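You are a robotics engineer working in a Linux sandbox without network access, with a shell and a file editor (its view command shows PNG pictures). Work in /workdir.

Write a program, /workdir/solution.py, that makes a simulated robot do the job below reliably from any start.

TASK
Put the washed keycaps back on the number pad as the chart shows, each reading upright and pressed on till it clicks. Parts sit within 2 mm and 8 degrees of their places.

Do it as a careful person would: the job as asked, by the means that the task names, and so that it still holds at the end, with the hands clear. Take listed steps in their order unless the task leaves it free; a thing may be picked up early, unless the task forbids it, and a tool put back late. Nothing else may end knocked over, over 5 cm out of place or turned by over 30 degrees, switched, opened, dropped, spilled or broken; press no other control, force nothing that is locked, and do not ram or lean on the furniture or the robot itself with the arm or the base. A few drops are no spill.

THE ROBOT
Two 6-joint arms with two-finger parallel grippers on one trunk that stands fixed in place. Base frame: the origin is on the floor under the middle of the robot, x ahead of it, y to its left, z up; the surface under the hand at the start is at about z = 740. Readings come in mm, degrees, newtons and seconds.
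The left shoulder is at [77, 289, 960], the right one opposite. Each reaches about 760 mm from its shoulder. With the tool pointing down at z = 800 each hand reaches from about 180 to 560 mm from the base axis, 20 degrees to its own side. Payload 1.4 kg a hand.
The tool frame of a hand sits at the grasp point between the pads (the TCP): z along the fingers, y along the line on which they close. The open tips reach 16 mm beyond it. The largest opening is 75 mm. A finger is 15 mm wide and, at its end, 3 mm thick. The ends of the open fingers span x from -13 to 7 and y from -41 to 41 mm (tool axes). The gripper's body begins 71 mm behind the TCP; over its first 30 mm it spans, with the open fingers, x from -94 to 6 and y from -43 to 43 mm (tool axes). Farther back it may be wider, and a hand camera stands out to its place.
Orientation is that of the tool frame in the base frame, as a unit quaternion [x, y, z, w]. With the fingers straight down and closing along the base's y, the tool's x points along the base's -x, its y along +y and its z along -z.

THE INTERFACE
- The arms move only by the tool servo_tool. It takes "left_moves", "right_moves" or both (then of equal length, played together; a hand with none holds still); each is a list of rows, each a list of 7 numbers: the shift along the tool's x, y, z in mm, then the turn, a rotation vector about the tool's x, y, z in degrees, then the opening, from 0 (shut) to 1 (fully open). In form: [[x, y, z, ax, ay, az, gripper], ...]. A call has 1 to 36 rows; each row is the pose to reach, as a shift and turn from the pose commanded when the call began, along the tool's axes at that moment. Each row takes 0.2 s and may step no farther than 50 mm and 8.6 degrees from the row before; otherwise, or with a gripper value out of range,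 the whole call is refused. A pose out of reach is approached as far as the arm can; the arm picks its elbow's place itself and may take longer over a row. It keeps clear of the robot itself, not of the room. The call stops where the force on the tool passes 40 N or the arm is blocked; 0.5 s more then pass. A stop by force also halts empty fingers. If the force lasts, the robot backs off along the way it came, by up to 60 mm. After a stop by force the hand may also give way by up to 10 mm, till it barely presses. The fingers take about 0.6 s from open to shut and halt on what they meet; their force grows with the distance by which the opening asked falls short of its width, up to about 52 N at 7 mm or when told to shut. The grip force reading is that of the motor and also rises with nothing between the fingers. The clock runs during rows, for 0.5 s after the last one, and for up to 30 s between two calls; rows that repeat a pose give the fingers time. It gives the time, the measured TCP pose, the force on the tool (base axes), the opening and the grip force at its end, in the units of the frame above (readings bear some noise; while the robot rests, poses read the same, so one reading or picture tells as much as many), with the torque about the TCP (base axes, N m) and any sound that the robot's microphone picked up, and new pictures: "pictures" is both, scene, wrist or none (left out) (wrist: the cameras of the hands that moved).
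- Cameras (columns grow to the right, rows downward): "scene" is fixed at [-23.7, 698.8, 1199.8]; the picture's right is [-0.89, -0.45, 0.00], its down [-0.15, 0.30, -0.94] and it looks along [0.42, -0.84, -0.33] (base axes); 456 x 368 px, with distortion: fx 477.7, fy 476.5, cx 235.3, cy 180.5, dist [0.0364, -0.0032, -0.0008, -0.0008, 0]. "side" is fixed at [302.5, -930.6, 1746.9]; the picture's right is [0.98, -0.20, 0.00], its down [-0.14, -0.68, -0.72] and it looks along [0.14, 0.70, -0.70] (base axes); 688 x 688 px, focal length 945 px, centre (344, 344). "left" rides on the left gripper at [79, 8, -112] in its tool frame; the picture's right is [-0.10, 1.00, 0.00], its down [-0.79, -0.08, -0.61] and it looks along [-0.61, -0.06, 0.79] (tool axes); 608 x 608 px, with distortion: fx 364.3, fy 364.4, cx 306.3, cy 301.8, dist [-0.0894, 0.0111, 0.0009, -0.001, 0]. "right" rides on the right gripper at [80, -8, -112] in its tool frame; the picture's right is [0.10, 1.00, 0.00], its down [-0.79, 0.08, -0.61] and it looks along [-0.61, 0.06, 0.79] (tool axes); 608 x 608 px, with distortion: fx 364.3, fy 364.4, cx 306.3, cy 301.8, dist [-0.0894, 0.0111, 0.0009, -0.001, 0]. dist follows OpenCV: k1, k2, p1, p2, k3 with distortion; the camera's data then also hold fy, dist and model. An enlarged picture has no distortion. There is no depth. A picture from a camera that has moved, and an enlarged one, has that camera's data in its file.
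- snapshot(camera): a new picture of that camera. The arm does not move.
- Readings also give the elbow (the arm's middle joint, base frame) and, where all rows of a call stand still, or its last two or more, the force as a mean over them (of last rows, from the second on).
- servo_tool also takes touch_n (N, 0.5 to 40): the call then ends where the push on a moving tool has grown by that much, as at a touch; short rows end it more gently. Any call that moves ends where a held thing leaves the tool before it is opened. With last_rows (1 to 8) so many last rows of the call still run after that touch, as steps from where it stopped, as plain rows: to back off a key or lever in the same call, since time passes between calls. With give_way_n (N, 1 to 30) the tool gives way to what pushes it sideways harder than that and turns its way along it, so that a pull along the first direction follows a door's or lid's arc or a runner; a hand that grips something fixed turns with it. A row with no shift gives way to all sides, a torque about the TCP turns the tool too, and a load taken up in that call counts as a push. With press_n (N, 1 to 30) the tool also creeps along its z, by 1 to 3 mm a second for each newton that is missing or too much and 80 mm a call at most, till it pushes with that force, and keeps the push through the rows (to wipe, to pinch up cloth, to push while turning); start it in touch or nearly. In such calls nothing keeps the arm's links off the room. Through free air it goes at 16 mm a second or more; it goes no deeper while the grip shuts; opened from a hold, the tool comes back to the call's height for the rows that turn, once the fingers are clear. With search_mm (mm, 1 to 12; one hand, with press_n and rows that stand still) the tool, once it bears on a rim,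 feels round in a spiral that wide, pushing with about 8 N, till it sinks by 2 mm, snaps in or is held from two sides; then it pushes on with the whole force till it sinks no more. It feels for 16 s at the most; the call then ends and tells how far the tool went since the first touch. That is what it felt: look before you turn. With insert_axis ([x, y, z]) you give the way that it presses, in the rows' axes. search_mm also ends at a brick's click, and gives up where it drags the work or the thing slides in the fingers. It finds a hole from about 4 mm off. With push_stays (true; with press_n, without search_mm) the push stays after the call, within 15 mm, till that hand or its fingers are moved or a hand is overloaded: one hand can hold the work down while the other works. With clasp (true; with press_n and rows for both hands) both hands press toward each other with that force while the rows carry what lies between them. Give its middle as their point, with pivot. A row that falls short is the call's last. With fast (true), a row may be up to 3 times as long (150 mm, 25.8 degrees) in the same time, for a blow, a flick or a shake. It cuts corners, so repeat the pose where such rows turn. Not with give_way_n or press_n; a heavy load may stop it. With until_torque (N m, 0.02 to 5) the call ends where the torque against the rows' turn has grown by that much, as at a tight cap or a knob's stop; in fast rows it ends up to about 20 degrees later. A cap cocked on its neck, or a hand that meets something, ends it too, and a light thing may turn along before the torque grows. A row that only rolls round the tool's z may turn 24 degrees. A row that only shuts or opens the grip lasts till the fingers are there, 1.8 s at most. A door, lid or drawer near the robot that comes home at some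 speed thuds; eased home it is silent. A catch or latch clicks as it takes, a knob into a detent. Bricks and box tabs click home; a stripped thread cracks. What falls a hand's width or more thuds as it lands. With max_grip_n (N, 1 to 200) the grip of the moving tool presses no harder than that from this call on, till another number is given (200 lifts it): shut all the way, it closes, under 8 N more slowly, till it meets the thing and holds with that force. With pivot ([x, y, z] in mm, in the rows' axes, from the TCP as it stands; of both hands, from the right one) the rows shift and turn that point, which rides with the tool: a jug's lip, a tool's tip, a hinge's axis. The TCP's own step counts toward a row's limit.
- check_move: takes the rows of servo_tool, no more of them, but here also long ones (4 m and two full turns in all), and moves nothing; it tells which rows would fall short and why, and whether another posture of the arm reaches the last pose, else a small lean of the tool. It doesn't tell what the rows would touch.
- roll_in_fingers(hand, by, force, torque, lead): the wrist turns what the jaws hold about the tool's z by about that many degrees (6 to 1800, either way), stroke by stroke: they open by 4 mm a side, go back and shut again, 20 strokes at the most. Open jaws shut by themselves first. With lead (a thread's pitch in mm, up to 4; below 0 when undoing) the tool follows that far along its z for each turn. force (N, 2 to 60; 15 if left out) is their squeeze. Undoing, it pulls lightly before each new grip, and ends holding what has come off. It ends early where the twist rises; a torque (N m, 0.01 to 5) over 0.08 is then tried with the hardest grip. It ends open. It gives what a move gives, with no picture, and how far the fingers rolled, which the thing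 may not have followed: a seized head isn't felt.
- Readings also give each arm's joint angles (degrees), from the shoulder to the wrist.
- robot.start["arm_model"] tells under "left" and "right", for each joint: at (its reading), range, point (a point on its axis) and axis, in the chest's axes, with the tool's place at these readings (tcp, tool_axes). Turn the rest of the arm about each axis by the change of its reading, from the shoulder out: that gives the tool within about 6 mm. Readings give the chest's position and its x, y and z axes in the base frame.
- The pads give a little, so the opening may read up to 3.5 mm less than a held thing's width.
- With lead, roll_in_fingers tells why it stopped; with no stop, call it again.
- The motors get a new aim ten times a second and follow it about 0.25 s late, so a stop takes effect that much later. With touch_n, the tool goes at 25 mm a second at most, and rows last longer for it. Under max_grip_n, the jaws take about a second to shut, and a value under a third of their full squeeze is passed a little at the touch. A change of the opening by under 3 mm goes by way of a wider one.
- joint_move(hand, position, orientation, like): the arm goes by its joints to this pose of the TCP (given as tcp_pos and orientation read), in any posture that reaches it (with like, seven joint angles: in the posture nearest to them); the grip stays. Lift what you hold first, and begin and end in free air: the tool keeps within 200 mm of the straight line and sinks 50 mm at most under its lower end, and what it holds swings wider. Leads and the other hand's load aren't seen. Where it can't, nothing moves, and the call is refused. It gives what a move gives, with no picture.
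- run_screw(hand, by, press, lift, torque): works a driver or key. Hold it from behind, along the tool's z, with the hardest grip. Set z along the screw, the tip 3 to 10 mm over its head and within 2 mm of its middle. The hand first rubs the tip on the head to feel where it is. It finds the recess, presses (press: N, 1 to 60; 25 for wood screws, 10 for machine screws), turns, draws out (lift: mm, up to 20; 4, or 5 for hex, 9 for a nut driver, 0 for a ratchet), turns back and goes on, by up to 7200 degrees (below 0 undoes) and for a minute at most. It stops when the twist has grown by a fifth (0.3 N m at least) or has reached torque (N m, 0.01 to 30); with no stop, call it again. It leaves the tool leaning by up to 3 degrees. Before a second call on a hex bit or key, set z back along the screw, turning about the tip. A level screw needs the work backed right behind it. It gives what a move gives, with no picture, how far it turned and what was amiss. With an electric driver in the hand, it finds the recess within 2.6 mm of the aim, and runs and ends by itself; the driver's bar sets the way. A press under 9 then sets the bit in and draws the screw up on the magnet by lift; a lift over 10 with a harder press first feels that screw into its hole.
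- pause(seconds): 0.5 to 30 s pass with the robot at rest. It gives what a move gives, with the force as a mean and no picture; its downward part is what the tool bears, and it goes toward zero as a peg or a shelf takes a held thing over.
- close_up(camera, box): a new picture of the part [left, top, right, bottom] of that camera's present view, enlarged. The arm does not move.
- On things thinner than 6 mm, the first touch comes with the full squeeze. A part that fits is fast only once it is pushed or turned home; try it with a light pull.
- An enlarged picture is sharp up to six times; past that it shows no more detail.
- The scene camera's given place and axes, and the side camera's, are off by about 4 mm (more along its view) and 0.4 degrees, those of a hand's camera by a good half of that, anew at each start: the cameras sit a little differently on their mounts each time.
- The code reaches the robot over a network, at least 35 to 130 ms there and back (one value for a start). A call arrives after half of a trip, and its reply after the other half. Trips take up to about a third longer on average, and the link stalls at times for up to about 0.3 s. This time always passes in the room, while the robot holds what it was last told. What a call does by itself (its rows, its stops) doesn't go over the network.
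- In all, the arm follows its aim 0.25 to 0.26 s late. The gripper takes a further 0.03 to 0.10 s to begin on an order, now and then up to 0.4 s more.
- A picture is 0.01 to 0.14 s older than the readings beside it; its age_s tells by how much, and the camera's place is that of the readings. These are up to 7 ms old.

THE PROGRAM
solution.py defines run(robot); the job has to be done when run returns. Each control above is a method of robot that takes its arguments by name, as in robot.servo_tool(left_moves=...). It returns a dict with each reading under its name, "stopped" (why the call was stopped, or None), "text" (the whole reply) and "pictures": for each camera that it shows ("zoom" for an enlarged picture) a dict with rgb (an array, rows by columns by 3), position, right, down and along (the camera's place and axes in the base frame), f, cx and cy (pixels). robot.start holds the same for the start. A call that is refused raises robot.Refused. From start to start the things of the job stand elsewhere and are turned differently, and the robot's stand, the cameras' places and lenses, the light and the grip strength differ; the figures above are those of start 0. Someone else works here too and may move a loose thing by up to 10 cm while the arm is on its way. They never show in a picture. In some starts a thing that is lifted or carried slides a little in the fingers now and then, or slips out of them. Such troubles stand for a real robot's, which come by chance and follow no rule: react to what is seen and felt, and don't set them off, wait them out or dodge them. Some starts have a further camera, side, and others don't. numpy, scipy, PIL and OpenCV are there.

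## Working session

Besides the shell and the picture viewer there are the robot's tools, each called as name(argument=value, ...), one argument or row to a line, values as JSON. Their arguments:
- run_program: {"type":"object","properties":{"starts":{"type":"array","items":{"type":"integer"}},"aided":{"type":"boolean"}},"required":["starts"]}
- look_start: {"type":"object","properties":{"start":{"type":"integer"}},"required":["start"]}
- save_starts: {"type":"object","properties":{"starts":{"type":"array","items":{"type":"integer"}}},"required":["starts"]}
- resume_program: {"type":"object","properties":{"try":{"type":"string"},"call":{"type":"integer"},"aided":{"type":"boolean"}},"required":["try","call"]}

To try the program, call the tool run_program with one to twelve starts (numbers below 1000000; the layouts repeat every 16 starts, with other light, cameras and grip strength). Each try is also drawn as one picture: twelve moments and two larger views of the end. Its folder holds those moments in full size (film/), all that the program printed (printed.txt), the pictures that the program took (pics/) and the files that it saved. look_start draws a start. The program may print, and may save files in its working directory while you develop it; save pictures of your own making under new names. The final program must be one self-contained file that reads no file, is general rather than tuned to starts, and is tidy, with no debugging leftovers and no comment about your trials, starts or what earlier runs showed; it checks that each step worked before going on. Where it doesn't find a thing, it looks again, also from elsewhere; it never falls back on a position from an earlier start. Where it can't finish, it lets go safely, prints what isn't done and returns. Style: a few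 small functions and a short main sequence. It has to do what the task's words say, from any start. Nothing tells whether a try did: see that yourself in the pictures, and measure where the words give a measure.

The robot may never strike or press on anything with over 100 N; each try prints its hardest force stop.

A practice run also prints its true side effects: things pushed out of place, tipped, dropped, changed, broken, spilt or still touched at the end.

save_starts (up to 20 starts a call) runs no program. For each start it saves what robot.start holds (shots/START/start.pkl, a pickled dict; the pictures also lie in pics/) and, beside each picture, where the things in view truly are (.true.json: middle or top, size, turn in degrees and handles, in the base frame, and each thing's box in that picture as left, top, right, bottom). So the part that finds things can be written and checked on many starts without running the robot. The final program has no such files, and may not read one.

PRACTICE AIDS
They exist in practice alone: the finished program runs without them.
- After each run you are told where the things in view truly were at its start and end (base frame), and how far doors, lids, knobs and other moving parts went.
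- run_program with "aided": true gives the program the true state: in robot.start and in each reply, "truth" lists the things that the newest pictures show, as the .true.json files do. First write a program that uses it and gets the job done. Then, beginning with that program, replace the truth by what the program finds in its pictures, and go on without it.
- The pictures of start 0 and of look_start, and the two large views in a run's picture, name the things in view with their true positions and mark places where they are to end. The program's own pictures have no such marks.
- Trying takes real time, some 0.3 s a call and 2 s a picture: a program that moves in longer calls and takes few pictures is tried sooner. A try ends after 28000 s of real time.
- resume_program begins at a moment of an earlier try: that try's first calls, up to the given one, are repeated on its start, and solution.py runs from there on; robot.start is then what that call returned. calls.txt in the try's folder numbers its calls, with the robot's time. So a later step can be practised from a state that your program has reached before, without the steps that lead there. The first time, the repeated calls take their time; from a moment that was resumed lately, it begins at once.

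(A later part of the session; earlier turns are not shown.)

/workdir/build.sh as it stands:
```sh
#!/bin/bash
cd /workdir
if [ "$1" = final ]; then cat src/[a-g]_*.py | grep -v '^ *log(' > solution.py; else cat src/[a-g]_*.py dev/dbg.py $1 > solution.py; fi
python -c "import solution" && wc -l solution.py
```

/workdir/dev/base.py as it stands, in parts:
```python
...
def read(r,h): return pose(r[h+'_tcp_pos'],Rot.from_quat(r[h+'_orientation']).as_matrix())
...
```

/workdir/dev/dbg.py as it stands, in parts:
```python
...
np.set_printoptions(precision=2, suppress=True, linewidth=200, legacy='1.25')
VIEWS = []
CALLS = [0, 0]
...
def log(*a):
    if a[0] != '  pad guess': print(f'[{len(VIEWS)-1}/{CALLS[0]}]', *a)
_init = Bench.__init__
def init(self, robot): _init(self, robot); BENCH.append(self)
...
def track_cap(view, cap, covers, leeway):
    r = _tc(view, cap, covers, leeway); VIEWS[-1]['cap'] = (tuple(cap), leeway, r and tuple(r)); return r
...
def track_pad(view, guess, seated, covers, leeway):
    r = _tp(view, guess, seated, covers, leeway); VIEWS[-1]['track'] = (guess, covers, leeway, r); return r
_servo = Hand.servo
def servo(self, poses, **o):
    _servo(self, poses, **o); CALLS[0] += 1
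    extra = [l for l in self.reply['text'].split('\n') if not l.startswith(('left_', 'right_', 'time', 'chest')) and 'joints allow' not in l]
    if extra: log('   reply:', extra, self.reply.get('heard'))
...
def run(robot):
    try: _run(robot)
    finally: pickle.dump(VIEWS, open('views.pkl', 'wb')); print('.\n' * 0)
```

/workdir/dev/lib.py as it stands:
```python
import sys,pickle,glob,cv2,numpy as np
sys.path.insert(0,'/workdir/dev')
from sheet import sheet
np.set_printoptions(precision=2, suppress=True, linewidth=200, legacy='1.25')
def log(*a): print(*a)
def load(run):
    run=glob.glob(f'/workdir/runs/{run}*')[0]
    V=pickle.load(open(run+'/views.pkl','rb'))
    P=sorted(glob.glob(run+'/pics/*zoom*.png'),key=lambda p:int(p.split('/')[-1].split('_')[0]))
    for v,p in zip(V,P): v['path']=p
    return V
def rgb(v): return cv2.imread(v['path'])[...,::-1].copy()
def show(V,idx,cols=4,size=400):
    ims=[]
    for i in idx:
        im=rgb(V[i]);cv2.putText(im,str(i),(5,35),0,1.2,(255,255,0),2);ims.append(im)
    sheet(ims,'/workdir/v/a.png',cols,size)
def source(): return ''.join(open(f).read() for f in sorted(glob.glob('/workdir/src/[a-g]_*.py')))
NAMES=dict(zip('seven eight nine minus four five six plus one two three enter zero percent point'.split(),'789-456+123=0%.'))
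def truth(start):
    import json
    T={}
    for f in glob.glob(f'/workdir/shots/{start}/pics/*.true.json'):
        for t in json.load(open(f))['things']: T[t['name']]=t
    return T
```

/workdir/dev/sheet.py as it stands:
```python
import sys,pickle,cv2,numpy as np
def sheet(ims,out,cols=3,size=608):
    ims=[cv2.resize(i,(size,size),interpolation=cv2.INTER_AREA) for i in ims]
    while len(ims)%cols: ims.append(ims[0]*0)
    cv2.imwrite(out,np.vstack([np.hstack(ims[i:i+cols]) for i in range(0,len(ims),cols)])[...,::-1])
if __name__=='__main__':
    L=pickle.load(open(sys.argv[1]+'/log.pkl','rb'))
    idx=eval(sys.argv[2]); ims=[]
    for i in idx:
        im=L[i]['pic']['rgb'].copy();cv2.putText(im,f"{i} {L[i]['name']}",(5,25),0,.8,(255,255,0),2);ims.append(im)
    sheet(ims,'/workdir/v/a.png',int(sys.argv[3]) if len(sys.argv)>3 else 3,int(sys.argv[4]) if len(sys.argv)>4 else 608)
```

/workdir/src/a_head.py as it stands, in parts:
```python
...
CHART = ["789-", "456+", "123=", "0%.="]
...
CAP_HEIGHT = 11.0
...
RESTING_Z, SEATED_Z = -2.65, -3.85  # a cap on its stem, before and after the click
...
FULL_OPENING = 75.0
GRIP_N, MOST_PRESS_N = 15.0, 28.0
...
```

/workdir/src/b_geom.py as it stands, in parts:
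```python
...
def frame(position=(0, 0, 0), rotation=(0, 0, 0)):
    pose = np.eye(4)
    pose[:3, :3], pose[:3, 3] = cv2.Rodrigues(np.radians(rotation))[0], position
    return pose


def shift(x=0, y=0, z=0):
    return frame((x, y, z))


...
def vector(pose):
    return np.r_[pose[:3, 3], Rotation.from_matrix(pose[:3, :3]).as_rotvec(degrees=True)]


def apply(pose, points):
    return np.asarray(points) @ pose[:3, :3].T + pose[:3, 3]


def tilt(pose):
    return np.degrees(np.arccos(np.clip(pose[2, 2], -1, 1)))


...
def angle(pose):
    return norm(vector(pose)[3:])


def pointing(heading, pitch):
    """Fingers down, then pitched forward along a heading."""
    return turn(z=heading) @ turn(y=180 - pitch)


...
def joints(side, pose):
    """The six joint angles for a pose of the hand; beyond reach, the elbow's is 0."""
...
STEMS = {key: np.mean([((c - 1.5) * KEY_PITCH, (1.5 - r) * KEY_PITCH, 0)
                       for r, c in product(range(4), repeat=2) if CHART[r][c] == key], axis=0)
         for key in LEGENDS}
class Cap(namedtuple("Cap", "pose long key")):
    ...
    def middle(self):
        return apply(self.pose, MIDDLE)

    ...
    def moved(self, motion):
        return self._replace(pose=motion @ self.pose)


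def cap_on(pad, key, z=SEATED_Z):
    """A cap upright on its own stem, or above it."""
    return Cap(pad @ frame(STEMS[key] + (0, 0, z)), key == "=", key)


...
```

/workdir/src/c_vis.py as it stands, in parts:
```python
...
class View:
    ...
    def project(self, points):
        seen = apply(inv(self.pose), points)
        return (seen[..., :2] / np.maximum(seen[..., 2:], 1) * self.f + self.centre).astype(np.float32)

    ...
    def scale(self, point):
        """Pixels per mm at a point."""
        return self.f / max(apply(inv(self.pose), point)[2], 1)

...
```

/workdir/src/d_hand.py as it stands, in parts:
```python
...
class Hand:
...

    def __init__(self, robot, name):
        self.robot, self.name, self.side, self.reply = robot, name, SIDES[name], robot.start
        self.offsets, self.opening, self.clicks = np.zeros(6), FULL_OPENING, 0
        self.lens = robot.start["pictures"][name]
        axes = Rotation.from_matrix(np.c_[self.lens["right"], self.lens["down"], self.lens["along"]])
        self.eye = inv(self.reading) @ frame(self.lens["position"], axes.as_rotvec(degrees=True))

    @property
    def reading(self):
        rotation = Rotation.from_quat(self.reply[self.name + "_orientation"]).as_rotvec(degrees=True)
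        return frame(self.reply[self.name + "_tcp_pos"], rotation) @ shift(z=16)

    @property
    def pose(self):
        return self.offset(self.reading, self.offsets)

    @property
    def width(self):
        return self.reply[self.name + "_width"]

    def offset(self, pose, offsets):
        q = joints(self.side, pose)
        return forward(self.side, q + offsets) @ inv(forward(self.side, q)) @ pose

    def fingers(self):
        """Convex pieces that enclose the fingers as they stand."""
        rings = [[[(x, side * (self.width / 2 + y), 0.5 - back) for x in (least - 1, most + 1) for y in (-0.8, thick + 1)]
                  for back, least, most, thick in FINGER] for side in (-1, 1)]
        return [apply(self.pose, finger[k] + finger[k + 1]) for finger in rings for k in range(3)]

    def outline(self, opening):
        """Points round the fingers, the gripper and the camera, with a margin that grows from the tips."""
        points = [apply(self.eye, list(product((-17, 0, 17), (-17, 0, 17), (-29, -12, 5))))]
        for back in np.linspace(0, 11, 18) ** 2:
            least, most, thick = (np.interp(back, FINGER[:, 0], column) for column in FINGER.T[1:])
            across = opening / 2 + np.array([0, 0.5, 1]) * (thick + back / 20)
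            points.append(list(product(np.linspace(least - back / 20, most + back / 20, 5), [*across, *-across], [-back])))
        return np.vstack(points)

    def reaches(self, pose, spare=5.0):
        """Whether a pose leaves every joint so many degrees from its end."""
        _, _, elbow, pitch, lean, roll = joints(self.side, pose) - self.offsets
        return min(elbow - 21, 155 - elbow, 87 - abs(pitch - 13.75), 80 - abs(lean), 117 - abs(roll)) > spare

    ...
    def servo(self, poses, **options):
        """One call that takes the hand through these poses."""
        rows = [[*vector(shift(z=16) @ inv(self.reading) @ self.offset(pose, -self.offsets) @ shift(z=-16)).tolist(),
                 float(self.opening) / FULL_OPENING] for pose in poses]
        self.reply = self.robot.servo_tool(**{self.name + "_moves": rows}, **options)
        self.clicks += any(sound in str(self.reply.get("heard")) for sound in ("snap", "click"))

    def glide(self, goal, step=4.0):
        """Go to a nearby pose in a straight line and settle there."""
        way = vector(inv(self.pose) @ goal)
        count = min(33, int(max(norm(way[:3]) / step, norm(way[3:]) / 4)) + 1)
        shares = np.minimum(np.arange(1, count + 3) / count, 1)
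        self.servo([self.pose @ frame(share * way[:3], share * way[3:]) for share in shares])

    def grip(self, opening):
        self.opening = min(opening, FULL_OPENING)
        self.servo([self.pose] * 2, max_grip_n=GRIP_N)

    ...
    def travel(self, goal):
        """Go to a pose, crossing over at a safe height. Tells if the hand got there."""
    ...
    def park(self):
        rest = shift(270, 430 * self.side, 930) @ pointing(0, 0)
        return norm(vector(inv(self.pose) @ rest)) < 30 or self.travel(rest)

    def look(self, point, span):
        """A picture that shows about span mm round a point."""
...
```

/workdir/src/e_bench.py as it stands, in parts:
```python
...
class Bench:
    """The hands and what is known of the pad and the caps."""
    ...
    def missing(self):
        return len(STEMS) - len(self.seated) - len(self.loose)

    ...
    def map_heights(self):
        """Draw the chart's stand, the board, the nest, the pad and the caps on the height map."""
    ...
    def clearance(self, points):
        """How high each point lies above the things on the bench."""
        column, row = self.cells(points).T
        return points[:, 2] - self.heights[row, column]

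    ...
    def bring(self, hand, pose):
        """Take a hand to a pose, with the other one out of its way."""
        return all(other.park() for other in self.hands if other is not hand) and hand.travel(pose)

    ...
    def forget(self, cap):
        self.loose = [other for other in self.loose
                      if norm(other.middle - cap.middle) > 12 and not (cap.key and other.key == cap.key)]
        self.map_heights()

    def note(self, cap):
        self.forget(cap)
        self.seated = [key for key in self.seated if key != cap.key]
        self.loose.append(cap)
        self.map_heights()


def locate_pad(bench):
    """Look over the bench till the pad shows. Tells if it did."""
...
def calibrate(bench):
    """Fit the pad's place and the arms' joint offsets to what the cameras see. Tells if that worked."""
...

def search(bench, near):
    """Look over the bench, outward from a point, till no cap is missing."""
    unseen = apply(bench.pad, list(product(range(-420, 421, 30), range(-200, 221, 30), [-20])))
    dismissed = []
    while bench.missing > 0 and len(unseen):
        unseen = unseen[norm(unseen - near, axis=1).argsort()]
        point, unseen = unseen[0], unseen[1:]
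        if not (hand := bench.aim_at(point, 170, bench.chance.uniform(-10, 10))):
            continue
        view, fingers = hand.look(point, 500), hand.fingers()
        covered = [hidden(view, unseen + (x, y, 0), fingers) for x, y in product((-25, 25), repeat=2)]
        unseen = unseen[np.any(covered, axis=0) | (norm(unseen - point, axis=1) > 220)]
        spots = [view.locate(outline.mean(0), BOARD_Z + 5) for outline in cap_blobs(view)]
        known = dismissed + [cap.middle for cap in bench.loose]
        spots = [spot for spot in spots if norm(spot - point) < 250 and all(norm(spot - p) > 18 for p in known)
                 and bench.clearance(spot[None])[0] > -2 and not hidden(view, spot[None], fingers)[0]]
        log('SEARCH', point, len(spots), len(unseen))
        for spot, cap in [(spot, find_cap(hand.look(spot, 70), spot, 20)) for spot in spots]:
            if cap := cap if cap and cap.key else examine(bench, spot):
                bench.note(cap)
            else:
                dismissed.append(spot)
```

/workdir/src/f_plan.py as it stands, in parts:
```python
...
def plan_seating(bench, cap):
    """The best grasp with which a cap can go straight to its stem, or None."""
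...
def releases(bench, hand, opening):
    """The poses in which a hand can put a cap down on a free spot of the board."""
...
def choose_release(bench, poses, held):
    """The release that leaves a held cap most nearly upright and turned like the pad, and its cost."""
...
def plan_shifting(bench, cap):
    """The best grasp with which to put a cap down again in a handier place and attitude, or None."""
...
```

```bash
cd /workdir; ls -l --time-style=full-iso runs/010_start6 solution.py | cut -c20-; grep -E "^\[(9[3-8]|11[7-9]|12[0-5]|23[0-3]|8[0-6]|6[7-9]|7[0-2])/" runs/010_start6/printed.txt | cut -c1-170; tail -3 runs/010_start6/calls.txt; cd dev; python -c "
from lib import *
V=load('010');print(len(V));show(V,[118,119,122,98,139,141,174,177,211,212,214,250])"
```

```text
agent 47748 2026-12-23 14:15:27.332134868 +0000 solution.py



agent   14048 1970-01-01 00:00:00.000000000 +0000 calls.txt
agent    4096 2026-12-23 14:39:06.575924605 +0000 film
agent 1156053 1970-01-01 00:00:00.000000000 +0000 film.png
agent   20480 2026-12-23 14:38:00.277685605 +0000 pics
agent   40990 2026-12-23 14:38:19.007926741 +0000 printed.txt
agent   47748 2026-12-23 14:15:56.122448383 +0000 solution.py
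agent  996358 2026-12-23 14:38:19.003926741 +0000 views.pkl
[67/142]   cap 8 1.25 [-2.48 -1.27  1.17] [-0.52  0.25 -0.42]
[67/142]   err [  0.43   1.22 -27.18  -0.34   0.1    0.09]
[68/144]   cap 8 1.25 [-0.23 -0.3   0.3 ] [0.03 0.05 0.05]
[68/144]   err [ 0.03 -1.02 -9.09 -0.01 -0.3   0.06]
[69/146]   cap 8 1.21 [ 0.08  0.09 -0.2 ] [ 0.04 -0.09 -0.01]
[69/146]   err [-0.99 -0.56 -1.81  0.01  0.06  0.19]
[70/148]   cap 8 1.22 [1.06 0.21 0.59] [-0.07  0.21  0.18]
[70/148]   err [-0.75 -0.27  0.99  0.21  0.11 -0.18]
[71/150]   cap 8 1.2 [ 0.43  0.78 -0.13] [-0.05 -0.1   0.03]
[71/150]   err [-0.74 -0.33  0.87  0.33  0.14 -0.18]
[71/153]   width 15.1
[72/154]   cap 8 1.26 [0.27 0.05 0.24] [ 0.07 -0.32 -0.53]
[72/154]   held [1.45 0.05 7.67]
[80/172]   cap 8 1.23 [0.53 0.44 0.36] [-0.42  0.04  0.47]
[80/175]   press 10 [-0.53 -0.01 -1.72] [-0.4, 1.1, 6.9]
[80/176]    reply: ['heard: snap'] snap
[80/176]   press 14 [-1.07 -0.01 -3.24] [0.8, -0.1, 11.2]
[80/177] SEATED 8
[80/177] HANDLE 9 [461.35  12.56 753.47] 0 direct ('right', (28.0, 5, 0.0), array([34.7 , 66.75, 34.6 , 78.21, -4.98, 84.97]))
[81/180]   cap 9 1.23 [-1.33 -0.23  0.3 ] [-0.13  0.06  0.12]
[81/180]   err [ -4.89   2.62 -26.83  -0.11   0.15  -0.34]
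[82/182]   cap 9 1.25 [-0.9   0.84 -0.16] [0.09 0.09 0.1 ]
[82/182]   err [ -2.35  -0.26 -10.06   0.13  -0.19   0.42]
[83/184]   cap 9 1.19 [-0.07  0.21  0.19] [ 0.12 -0.04  0.14]
[83/184]   err [-0.49  1.02 -0.47  0.26 -0.14 -0.1 ]
[84/186]   cap 9 1.22 [ 0.59 -0.48  0.21] [-0.13  0.01 -0.26]
[84/186]   err [ 0.96 -1.41  1.8  -0.09  0.16  0.17]
[85/188]   cap 9 1.19 [ 0.48 -0.57 -0.29] [0.02 0.04 0.01]
[85/188]   err [ 0.41  1.13 -1.4  -0.5   0.1   0.19]
[85/191]   width 15.1
[86/192]   cap 9 1.24 [-0.26  0.51 -0.6 ] [ 0.71 -0.3  -1.02]
[86/192]   held [1.26 0.05 7.91]
[93/213]   cap - 1.26 [-1.53  0.63  0.1 ] [ 0.03 -0.3   0.12]
[93/213]   err [ -1.85  -2.18 -27.12   0.17  -0.53   0.15]
[94/215]   cap - 1.25 [-0.24  1.14  0.03] [-0.01  0.04  0.17]
[94/215]   err [-0.36  0.17 -9.79 -0.22  0.19 -0.08]
[95/217]   cap - 1.21 [ 0.36 -0.09  0.77] [ 0.14 -0.01 -0.11]
[95/217]   err [ 0.61  1.    0.62 -0.06  0.16 -0.02]
[96/219]   cap - 1.21 [-0.17 -0.68 -0.58] [-0.12  0.07 -0.02]
[96/219]   err [-0.9  -0.73 -1.56  0.14 -0.11 -0.03]
[97/221]   cap - 1.19 [0.29 0.11 0.25] [0.02 0.04 0.09]
[97/221]   err [ 0.67  1.02  1.28 -0.09  0.   -0.09]
[97/224]   width 14.6
[98/225]   cap - 1.16 [ 0.15  0.99 -1.05] [ 0.25  0.38 -0.89]
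[98/225]   held [1.69 0.17 9.69]
[117/273]   cap 4 1.28 [-0.02 -0.14  0.33] [ 0.08 -0.32 -1.31]
[117/276]   press 10 [-0.17 -1.19 -1.78] [-1.4, -1.6, 6.4]
[117/277]    reply: ['heard: snap'] snap
[117/277]   press 14 [-0.37 -1.39 -3.28] [-0.6, 0.6, 10.1]
[117/278] SEATED 4
[117/278] HANDLE 5 [214.65  34.13 753.91] 0 direct ('right', (28.0, 0, 8.537736462515939e-07), array([58.31, 35.3 , 95.16, 49.54, -0.  , 91.45]))
[118/280]   cap 5 0.74 [-2.47  0.7  -0.39] [-0.14  0.33  0.28]
[118/280]   err [ -3.33   1.65 -28.36  -0.22   0.47  -0.13]
[119/282]   cap None 0.04 [ 3.86 -0.44  1.04] [ 3.75  0.15 -0.47]
[119/282] PICK: cap changed
[120/285] SEARCH [211.58  29.77 751.  ] 1 375
[121/286] find [211.87  37.9  753.  ] ('5', array([212.55,  37.57, 754.24]), 0) 1.14
[121/286] HANDLE 5 [212.55  37.57 754.24] 0 direct ('right', (28.00000000000003, 0, 0.0), array([58.87, 35.57, 94.57, 49.86, -0.  , 91.91]))
[122/289]   cap None 0.07 [6.49 1.54 3.  ] [-3.5   1.12  0.6 ]
[122/289] PICK: cap changed
[123/292] SEARCH [211.58  29.77 751.  ] 1 372
[124/293] find [211.63  37.94 753.  ] ('5', array([212.17,  37.59, 754.57]), 0) 1.26
[124/293] HANDLE 5 [212.17  37.59 754.57] 0 direct ('right', (27.99999999999997, 0, 0.0), array([58.92, 35.47, 94.65, 49.87, -0.  , 92.14]))
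[125/296]   cap None 0.07 [0.95 4.72 0.76] [0.3  1.36 2.39]
[125/296] PICK: cap changed
[230/579] SEARCH [211.58  29.77 751.  ] 1 375
[231/580] find [212.36  38.38 753.  ] ('5', array([212.9 ,  37.94, 754.47]), 0) 1.14
[231/580] HANDLE 5 [212.9   37.94 754.47] 0 direct ('right', (28.00000000000003, -5, 0.0), array([56.5 , 36.23, 94.65, 49.16,  5.  , 89.57]))
[232/583]   cap 5 1.2 [-1.07 -3.17 -1.02] [0.09 0.05 0.12]
[232/583]   err [  2.32   3.61 -26.64  -0.13  -0.39  -0.43]
[233/585]   cap None 0.29 [ 0.67 -0.48 -1.21] [ 0.15  0.03 -0.04]
[233/585] PICK: cap changed
639 913.8 s servo_tool
640 915.0 s servo_tool
641 920.1 s servo_tool
255
```

View /workdir/v/a.png

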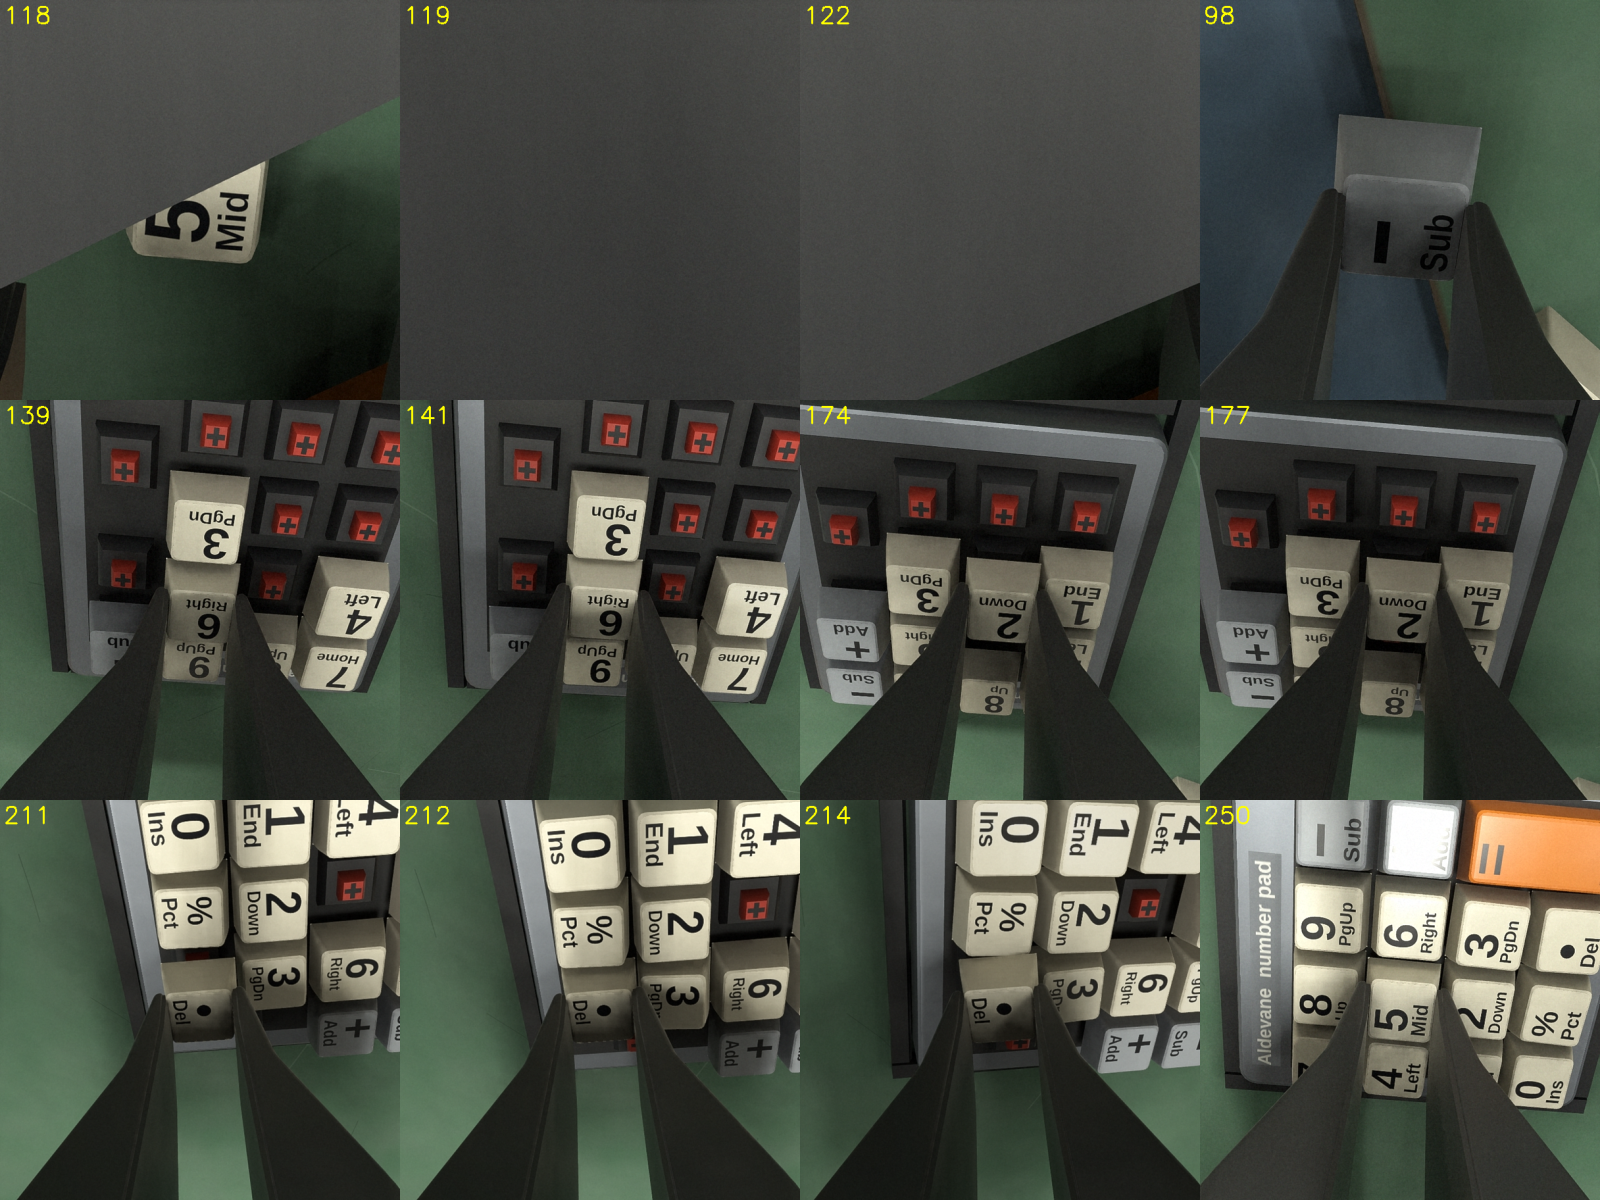

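```bash
cd /workdir && df -h . | tail -1; du -sh runs/010_start6; python - <<'E'
def sub(p,*pairs):
    s=open(p).read()
    for a,b in pairs:
        assert s.count(a)==1,(p,a)
        s=s.replace(a,b)
    open(p,'w').write(s)
open('dev/ed.py','w').write('''def sub(p,*pairs):
    import glob
    p=glob.glob('/workdir/src/'+p+'*')[0] if '/' not in p else p
    s=open(p).read()
    for a,b in pairs:
        assert s.count(a)==1,(p,s.count(a),a)
        s=s.replace(a,b)
    open(p,'w').write(s)
''')
sub('src/d_hand.py',
('''        """Points round the fingers, the gripper and the camera, with a margin that grows from the tips."""
        points = [apply(self.eye, list(product((-17, 0, 17), (-17, 0, 17), (-29, -12, 5))))]
''','''        """Points round the camera, its line of sight and the gripper, with a margin away from the tips."""
        points = [apply(self.eye, list(product((-17, 0, 17), (-17, 0, 17), (-29, -12, 5))))]
        points += [np.linspace(self.eye[:3, 3] + (8, y, 5), (10, y, 0), 12)[:8] for y in (-12, 12)]
'''),
('''        self.clicks += any(sound in str(self.reply.get("heard")) for sound in ("snap", "click"))
''','''        heard = str(self.reply.get("heard"))
        self.clicks += heard.count("snap") + heard.count("click") - heard.count("pop")
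'''))
sub('src/e_bench.py',
('''def search(bench, near):
    """Look over the bench, outward from a point, till no cap is missing."""''','''def search(bench, near, lost=0):
    """Look over the bench, outward from a point, till no more caps are missing than were lost before."""'''),
('while bench.missing > 0 and','while bench.missing > lost and'))
E
cat > src/g_act.py <<'E'
# ---------------------------------------------------------------- handling

def watch(hand, cap, leeway, others=()):
    """Look closely at a cap that should lie within leeway mm of where it is expected."""
    view = hand.look(cap.middle, 50 + 20 * cap.long)
    eye = view.pose[:3, 3]
    before = [other.points for other in others if norm(other.middle - eye) < norm(cap.middle - eye) + 1]
    return track_cap(view, cap, hand.fingers() + before, leeway)


def pick(bench, cap, grasp):
    """Close in on a cap by sight and lift it. Gives the cap in the hand's frame, or None."""
    hand, seen = grasp.hand, cap
    hand.opening = grasp.opening + 12
    if not bench.bring(hand, shift(z=22) @ grasp.pose):
        return None
    for height, leeway, gain in ((8, 8, 1), (0.5, 4, 0.9), (0, 3, 0.5), (0, 3, 0.5), (0, 3, 0.5)):
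        seen = watch(hand, seen, leeway) or (seen if height == 0 else None)
        if seen is None or seen.key != cap.key or angle(inv(cap.pose) @ seen.pose) > 12:
            log('PICK: cap changed')
            return None
        goal = frame(seen.middle - cap.middle + (0, 0, height)) @ grasp.pose
        miss = (hand.pose - goal)[:3, 3]
        log('  err', miss + (0, 0, height))
        if norm(miss[:2]) < 1.8 and -1.2 < miss[2] < 0.7:
            break
        hand.opening = grasp.opening
        hand.glide(frame((1 - gain) * miss) @ goal)
    hand.grip(0)
    held = seen.moved(inv(hand.pose))
    hand.glide(shift(z=20) @ hand.pose, 8)
    log('  width', hand.width)
    return held.moved(shift(y=-held.middle[1])) if hand.width > 6 else None


def let_go(hand, gap):
    hand.grip(hand.width + gap)
    hand.glide(shift(z=22) @ hand.pose, 6)


def set_down(bench, hand, held):
    """Put a held cap on a free spot of the board."""
    drops = releases(bench, hand, hand.width + 14) or [hand.pose]
    goal = choose_release(bench, drops, held)[1]
    goal = shift(z=1 - bench.clearance(np.vstack([held.moved(goal).points, apply(goal, hand.outline(30))])).min()) @ goal
    log('SET DOWN', goal[:3, 3], 'pitch', 180 - tilt(goal), 'cap tilt', tilt(goal @ held.pose))
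    if hand.travel(shift(z=10) @ goal):
        hand.glide(goal)
    let_go(hand, 14)


def release_height(bench, held):
    """Down on the stem, unless seated caps would wedge both fingers: then with the tips above them."""
    hand = inv(held.pose)
    sides = {np.sign(way @ hand[:3, 1]) for way in (STEMS[key] - STEMS[held.key] for key in bench.seated)
             if 15 < abs(way @ hand[:3, 1]) < 30 and norm(np.cross(way, hand[:3, 1])) < 14}
    return SEATED_Z + CAP_HEIGHT + 0.7 - hand[2, 3] + 5 * abs(hand[2, 0]) if len(sides) == 2 else RESTING_Z


def insert(bench, hand, held):
    """Lower a held cap on to its stem by sight and let go. Gives the pad's pose as seen there, or None."""
    pad, goal = bench.pad, cap_on(bench.pad, held.key, 17).pose @ inv(held.pose)
    if not (hand.reaches(goal, 1) and hand.travel(goal)):
        return None
    for height, leeway, gain in ((9, 6, 1), (3.5, 3, 0.7), (1.5, 3, 0.6), (1, 3, 0.5), (0.5, 3, 0.5), (-9, 3, 0.5)):
        cap = held.moved(hand.pose)
        view = hand.look(cap.middle, 95)
        seen = track_cap(view, cap, hand.fingers(), 4) if height > 3 else cap
        if seen and norm(view.project(seen.points) - view.project(cap.points), axis=1).max() > 0.7 * view.scale(cap.middle):
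            log('SLID')
            cap, held = seen, seen.moved(inv(hand.pose))
        pad = track_pad(view, frame((pad - bench.pad)[:3, 3]) @ bench.pad, bench.seated, hand.fingers() + [cap.points], leeway)
        if pad is None or hand.width < 6:
            return None
        miss, lowest = apply(inv(pad), cap.pose[:3, 3]) - STEMS[held.key], release_height(bench, held)
        log('  miss', miss, vector(inv(pad) @ cap.pose)[3:], hand.push, round(lowest, 1))
        if hand.push > 4 and miss[2] < 5:
            break
        last = height < 0 or miss[2] < 5 and norm(miss[:2]) < 0.8
        goal = cap_on(pad @ frame((*(1 - gain) * miss[:2], 0)), held.key, lowest if last else max(height, lowest))
        hand.glide(goal.pose @ inv(held.pose), 2.5)
        if last:
            break
    log('  end', apply(inv(pad), (hand.pose @ held.pose)[:3, 3]) - STEMS[held.key], hand.push)
    let_go(hand, 4.5)
    return pad


def press(hand, cap):
    """Push a cap home with the shut fingertips. Tells if it clicked or was firmly on already."""
    heading = np.degrees(np.arctan2(-hand.pose[0, 1], hand.pose[1, 1]))
    pitch = np.degrees(np.arcsin(-hand.pose[2, 0]))
    top = frame(apply(cap.pose, (0, 0, CAP_HEIGHT))) @ pointing(heading, pitch) @ shift(-np.clip(pitch / 2, -4, 4))
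    hand.opening, clicks, pushed = 3, hand.clicks, 0
    hand.glide(shift(z=6) @ top)
    while hand.clicks <= clicks and hand.push < MOST_PRESS_N and pushed < 40:
        hand.glide(shift(z=-5) @ hand.pose if pushed else shift(z=-10) @ top, 2.5)
        pushed += 5 if pushed else 10
        log('  press', pushed, (hand.pose - top)[:3, 3], hand.push)
    done = hand.clicks > clicks or hand.push >= MOST_PRESS_N
    hand.glide(shift(z=pushed + 15) @ hand.pose, 10)
    return done


def fasten(bench, hand, pad, key):
    """See that a cap sits upright on its own stem, and press it on."""
    bench.seated = [other for other in bench.seated if other != key]
    place = cap_on(pad, key, RESTING_Z)
    cap = watch(hand, place, 4, [cap_on(pad, other) for other in bench.seated])
    if cap and cap.key == key and norm(cap.middle - place.middle) < 4 and angle(inv(place.pose) @ cap.pose) < 12:
        bench.seated += [key] * press(hand, place)
    log('SEATED' if key in bench.seated else 'NOT SEATED', key)
    bench.map_heights()


def seat(bench, hand, held):
    """Put a held cap on, then press its neighbours again if one of them was heard to pop."""
    if (pad := insert(bench, hand, held)) is None:
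        return
    above = hand.pose
    fasten(bench, hand, pad, held.key)
    for key in sorted(set(bench.seated) - {held.key}, key=lambda other: norm(STEMS[other] - STEMS[held.key]))[:5]:
        if sum(hand.clicks for hand in bench.hands) < len(bench.seated):
            hand.opening = 40
            hand.glide(frame(pad[:3, :3] @ (STEMS[key] - STEMS[held.key])) @ above)
            fasten(bench, hand, pad, key)


def handle(bench, cap):
    """Seat a cap, or else put it down so that it can be seated next time. Gives where it was last."""
    bench.forget(cap)
    direct = plan_seating(bench, cap)
    grasp = direct or plan_shifting(bench, cap)
    log('HANDLE', cap.key, cap.middle, round(tilt(cap.pose)), 'direct' if direct else 'shift', grasp and (grasp.hand.name, np.round(grasp[2:]), joints(grasp.hand.side, grasp.pose).round()))
    bench.handled[cap.key] += 1
    if grasp is None:
        bench.note(cap)
    if grasp is None or (held := pick(bench, cap, grasp)) is None:
        return cap.middle
    hand = grasp.hand
    if seen := watch(hand, held.moved(hand.pose), 4):
        held = seen.moved(inv(hand.pose))
        log('  held', vector(held.pose)[:3])
        if direct:
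            seat(bench, hand, held)
    if hand.opening == 0 and hand.width > 6:
        set_down(bench, hand, held)
    return hand.pose[:3, 3]


def next_cap(bench):
    """Caps that need righting come first; then row by row, so that a finger always has room."""
    def rank(cap):
        askew = cap.key is None or tilt(cap.pose) > 10
        return bench.handled[cap.key] // 5, -1 if askew else "".join(CHART).rindex(cap.key)

    return min((cap for cap in bench.loose if bench.handled[cap.key] < 15), key=rank, default=None)


def finish(bench):
    """Open the hands, take them clear and say what is left to do."""
    for hand in bench.hands:
        hand.opening = FULL_OPENING
        hand.park()
    left = [key for key in STEMS if key not in bench.seated]
    print("Not pressed on: " + " ".join(left) if left else "All keycaps are pressed on.")


def run(robot):
    bench = Bench(robot)
    try:
        if any(locate_pad(bench) and calibrate(bench) for _ in range(2)):
            for _ in range(3):
                search(bench, bench.pad[:3, 3])
                while cap := next_cap(bench):
                    lost = bench.missing
                    search(bench, handle(bench, cap), lost)
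    except robot.Refused as refusal:
        print("A move was refused:", refusal)
    finish(bench)
E
cd dev; python - <<'E'
from ed import sub
sub('d_',('''    def offset(self''','''    @property
    def push(self):
        return self.reply[self.name + "_contact_force"][2]

    def offset(self'''))
sub('/workdir/dev/dbg.py',('''    _servo(self, poses, **o); CALLS[0] += 1
''','''    before, t0 = self.reading, self.reply['time']
    _servo(self, poses, **o); CALLS[0] += 1
    MOVES.append(dict(side=self.side, before=before, goal=self.offset(poses[-1], -self.offsets), after=self.reading, n=len(poses), call=CALLS[0], time=self.reply['time'], push=self.push, view=len(VIEWS), q=self.reply[self.name + '_joint angles'], width=self.width, opening=self.opening))
'''),("VIEWS = []","VIEWS = []; MOVES = []"),("print('.\\n' * 0)","pickle.dump(MOVES, open('moves.pkl', 'wb'))"))
E
cd ..; cat > dev/dbgq.py <<'E'
E
python - <<'E'
s=open('/workdir/dev/dbg.py').read()
s=s.replace('''    if a[0] != '  pad guess': print(f'[{len(VIEWS)-1}/{CALLS[0]}]', *a)''','''    if a[0] != '  pad guess':
        with open('log.txt', 'a') as f: print(f'[{len(VIEWS)-1}/{CALLS[0]}]', *a, file=f)''')
open('/workdir/dev/dbg.py','w').write(s)
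E
./build.sh
```

```text
/dev/vda        252G  2.3G   79G   3% /
130M	runs/010_start6
996 solution.py
```

run_program(
  starts=[7,14,5,8],
)

```text
start 7: the program ran to its end; ended at 1205 s after 833 calls; force stops 0; side effects: none; picture: runs/011_start7/film.png
truly, at the start (base frame, mm): seven keycap middle [473.0, -177.0, 753.0], turned 121.0 degrees; eight keycap middle [389.0, -35.0, 753.0], turned 10.0 degrees; nine keycap middle [559.0, -39.0, 753.0], turned -21.0 degrees; minus keycap middle [513.0, 80.0, 753.0], turned -58.0 degrees; four keycap middle [292.0, -306.0, 753.0], turned 20.0 degrees; five keycap middle [528.0, -252.0, 753.0], turned -11.0 degrees; six keycap middle [519.0, -326.0, 753.0], turned 177.0 degrees; plus keycap middle [660.0, -195.0, 745.0], turned -174.0 degrees; one keycap middle [333.0, -187.0, 753.0], turned 179.0 degrees; two keycap middle [556.0, -151.0, 753.0], turned -146.0 degrees; three keycap middle [423.0, -179.0, 753.0], turned 170.0 degrees; enter keycap middle [323.0, -58.0, 753.0], turned 109.0 degrees; zero keycap middle [640.0, -146.0, 750.0], turned -105.0 degrees; percent keycap middle [445.0, 134.0, 753.0], turned 163.0 degrees; point keycap middle [359.0, -106.0, 753.0], turned 32.0 degrees; green work board middle [454.0, -100.0, 746.0], turned -90.0 degrees
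truly, at the end (base frame, mm): seven keycap middle [504.0, -71.0, 772.0], turned -89.0 degrees; eight keycap middle [504.0, -90.0, 772.0], turned -90.0 degrees; nine keycap middle [517.0, -107.0, 771.0], turned -79.0 degrees; minus keycap middle [504.0, -128.0, 772.0], turned -90.0 degrees; four keycap middle [485.0, -71.0, 772.0], turned -90.0 degrees; five keycap middle [485.0, -90.0, 772.0], turned -88.0 degrees; six keycap middle [485.0, -109.0, 772.0], turned -89.0 degrees; plus keycap middle [485.0, -128.0, 772.0], turned -89.0 degrees; one keycap middle [466.0, -71.0, 772.0], turned -90.0 degrees; two keycap middle [466.0, -90.0, 772.0], turned -91.0 degrees; three keycap middle [466.0, -109.0, 772.0], turned -91.0 degrees; enter keycap middle [456.0, -128.0, 772.0], turned -90.0 degrees; zero keycap middle [447.0, -71.0, 772.0], turned -92.0 degrees; percent keycap middle [447.0, -90.0, 772.0], turned -90.0 degrees; point keycap middle [447.0, -109.0, 772.0], turned -89.0 degrees; green work board middle [454.0, -100.0, 746.0], turned -90.0 degrees
Not pressed on: 9

start 14: the program ran to its end; ended at 1131 s after 766 calls; force stops 0; side effects: none; picture: runs/011_start14/film.png
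truly, at the start (base frame, mm): seven keycap middle [276.0, 18.0, 753.0], turned -103.0 degrees; eight keycap middle [243.0, -60.0, 753.0], turned -97.0 degrees; nine keycap middle [597.0, -8.0, 748.0], turned -163.0 degrees; minus keycap middle [594.0, 66.0, 749.0], turned 61.0 degrees; four keycap middle [230.0, -200.0, 753.0], turned -10.0 degrees; five keycap middle [492.0, 31.0, 753.0], turned -138.0 degrees; six keycap middle [545.0, -22.0, 753.0], turned 157.0 degrees; plus keycap middle [551.0, -162.0, 753.0], turned 160.0 degrees; one keycap middle [430.0, -261.0, 753.0], turned -171.0 degrees; two keycap middle [317.0, 131.0, 753.0], turned -165.0 degrees; three keycap middle [509.0, -19.0, 753.0], turned 7.0 degrees; enter keycap middle [585.0, 159.0, 753.0], turned 50.0 degrees; zero keycap middle [579.0, -229.0, 753.0], turned 129.0 degrees; percent keycap middle [288.0, -247.0, 753.0], turned 80.0 degrees; point keycap middle [384.0, 52.0, 753.0], turned 6.0 degrees; green work board middle [404.0, -50.0, 746.0], turned -90.0 degrees
truly, at the end (base frame, mm): seven keycap middle [454.0, -21.0, 772.0], turned -89.0 degrees; eight keycap middle [454.0, -40.0, 772.0], turned -88.0 degrees; nine keycap middle [454.0, -59.0, 772.0], turned -88.0 degrees; minus keycap middle [454.0, -78.0, 772.0], turned -89.0 degrees; four keycap middle [435.0, -21.0, 772.0], turned -90.0 degrees; five keycap middle [435.0, -40.0, 772.0], turned -90.0 degrees; six keycap middle [435.0, -59.0, 772.0], turned -90.0 degrees; plus keycap middle [435.0, -78.0, 772.0], turned -91.0 degrees; one keycap middle [416.0, -21.0, 772.0], turned -90.0 degrees; two keycap middle [416.0, -40.0, 772.0], turned -90.0 degrees; three keycap middle [416.0, -59.0, 774.0], turned -90.0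 degrees; enter keycap middle [407.0, -78.0, 772.0], turned -91.0 degrees; zero keycap middle [397.0, -21.0, 772.0], turned -91.0 degrees; percent keycap middle [397.0, -40.0, 772.0], turned -90.0 degrees; point keycap middle [397.0, -59.0, 772.0], turned -90.0 degrees; green work board middle [404.0, -50.0, 746.0], turned -90.0 degrees
Not pressed on: 3

start 5: the program ran to its end; ended at 694 s after 493 calls; force stops 0; side effects: none; picture: runs/011_start5/film.png
truly, at the start (base frame, mm): seven keycap middle [525.0, 223.0, 753.0], turned -178.0 degrees; eight keycap middle [232.0, 119.0, 753.0], turned 18.0 degrees; nine keycap middle [505.0, 32.0, 753.0], turned 174.0 degrees; minus keycap middle [311.0, 207.0, 753.0], turned 93.0 degrees; four keycap middle [539.0, -92.0, 750.0], turned 99.0 degrees; five keycap middle [180.0, 114.0, 753.0], turned -61.0 degrees; six keycap middle [244.0, -226.0, 753.0], turned -118.0 degrees; plus keycap middle [392.0, -97.0, 753.0], turned 89.0 degrees; one keycap middle [252.0, -89.0, 753.0], turned 33.0 degrees; two keycap middle [498.0, 161.0, 753.0], turned 145.0 degrees; three keycap middle [555.0, -173.0, 745.0], turned 93.0 degrees; enter keycap middle [250.0, -28.0, 753.0], turned -95.0 degrees; zero keycap middle [469.0, 25.0, 753.0], turned -161.0 degrees; percent keycap middle [501.0, -219.0, 753.0], turned 19.0 degrees; point keycap middle [491.0, -121.0, 753.0], turned 108.0 degrees; number pad middle [379.0, 0.0, 759.0], turned -90.0 degrees
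truly, at the end (base frame, mm): seven keycap middle [404.0, 29.0, 772.0], turned -89.0 degrees; eight keycap middle [404.0, 10.0, 772.0], turned -90.0 degrees; nine keycap middle [404.0, -9.0, 772.0], turned -91.0 degrees; minus keycap middle [404.0, -28.0, 772.0], turned -91.0 degrees; four keycap middle [385.0, 29.0, 772.0], turned -90.0 degrees; five keycap middle [385.0, 10.0, 772.0], turned -89.0 degrees; six keycap middle [385.0, -9.0, 772.0], turned -90.0 degrees; plus keycap middle [385.0, -28.0, 772.0], turned -90.0 degrees; one keycap middle [252.0, -89.0, 753.0], turned 33.0 degrees; two keycap middle [366.0, 10.0, 772.0], turned -89.0 degrees; three keycap middle [366.0, -9.0, 772.0], turned -90.0 degrees; enter keycap middle [356.0, -28.0, 772.0], turned -89.0 degrees; zero keycap middle [347.0, 29.0, 772.0], turned -90.0 degrees; percent keycap middle [347.0, 10.0, 772.0], turned -90.0 degrees; point keycap middle [347.0, -9.0, 772.0], turned -90.0 degrees
Not pressed on: 1

start 8: the program ran to its end; ended at 2401 s after 1424 calls; force stops 0; side effects: none; picture: runs/011_start8/film.png
truly, at the start (base frame, mm): seven keycap middle [596.0, 129.0, 753.0], turned 135.0 degrees; eight keycap middle [571.0, 208.0, 753.0], turned 117.0 degrees; nine keycap middle [354.0, 40.0, 753.0], turned -92.0 degrees; minus keycap middle [550.0, 52.0, 753.0], turned 168.0 degrees; four keycap middle [262.0, -68.0, 753.0], turned -104.0 degrees; five keycap middle [523.0, 131.0, 753.0], turned 124.0 degrees; six keycap middle [447.0, 192.0, 753.0], turned 48.0 degrees; plus keycap middle [427.0, 123.0, 753.0], turned 79.0 degrees; one keycap middle [390.0, 12.0, 753.0], turned 56.0 degrees; two keycap middle [604.0, -160.0, 750.0], turned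 -114.0 degrees; three keycap middle [383.0, 69.0, 753.0], turned 27.0 degrees; enter keycap middle [490.0, 169.0, 753.0], turned -133.0 degrees; zero keycap middle [414.0, -50.0, 753.0], turned 65.0 degrees; percent keycap middle [498.0, -174.0, 753.0], turned 153.0 degrees; point keycap middle [510.0, -248.0, 752.0], turned -179.0 degrees; number pad middle [515.0, -21.0, 759.0], turned -135.0 degrees
truly, at the end (base frame, mm): seven keycap middle [562.0, -11.0, 771.0], turned -139.0 degrees; eight keycap middle [541.0, -31.0, 772.0], turned -135.0 degrees; nine keycap middle [528.0, -44.0, 772.0], turned -135.0 degrees; minus keycap middle [514.0, -58.0, 772.0], turned -137.0 degrees; four keycap middle [541.0, -4.0, 772.0], turned -135.0 degrees; five keycap middle [528.0, -17.0, 772.0], turned -135.0 degrees; six keycap middle [514.0, -31.0, 772.0], turned -137.0 degrees; plus keycap middle [501.0, -45.0, 774.0], turned -136.0 degrees; one keycap middle [523.0, 3.0, 772.0], turned -135.0 degrees; two keycap middle [514.0, -7.0, 776.0], turned -139.0 degrees; three keycap middle [501.0, -18.0, 774.0], turned -138.0 degrees; enter keycap middle [481.0, -24.0, 774.0], turned -135.0 degrees; zero keycap middle [515.0, 23.0, 774.0], turned -127.0 degrees; percent keycap middle [501.0, 10.0, 772.0], turned -134.0 degrees; point keycap middle [487.0, -4.0, 772.0], turned -135.0 degrees
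Not pressed on: 7 5 + 1 2 3 0
```

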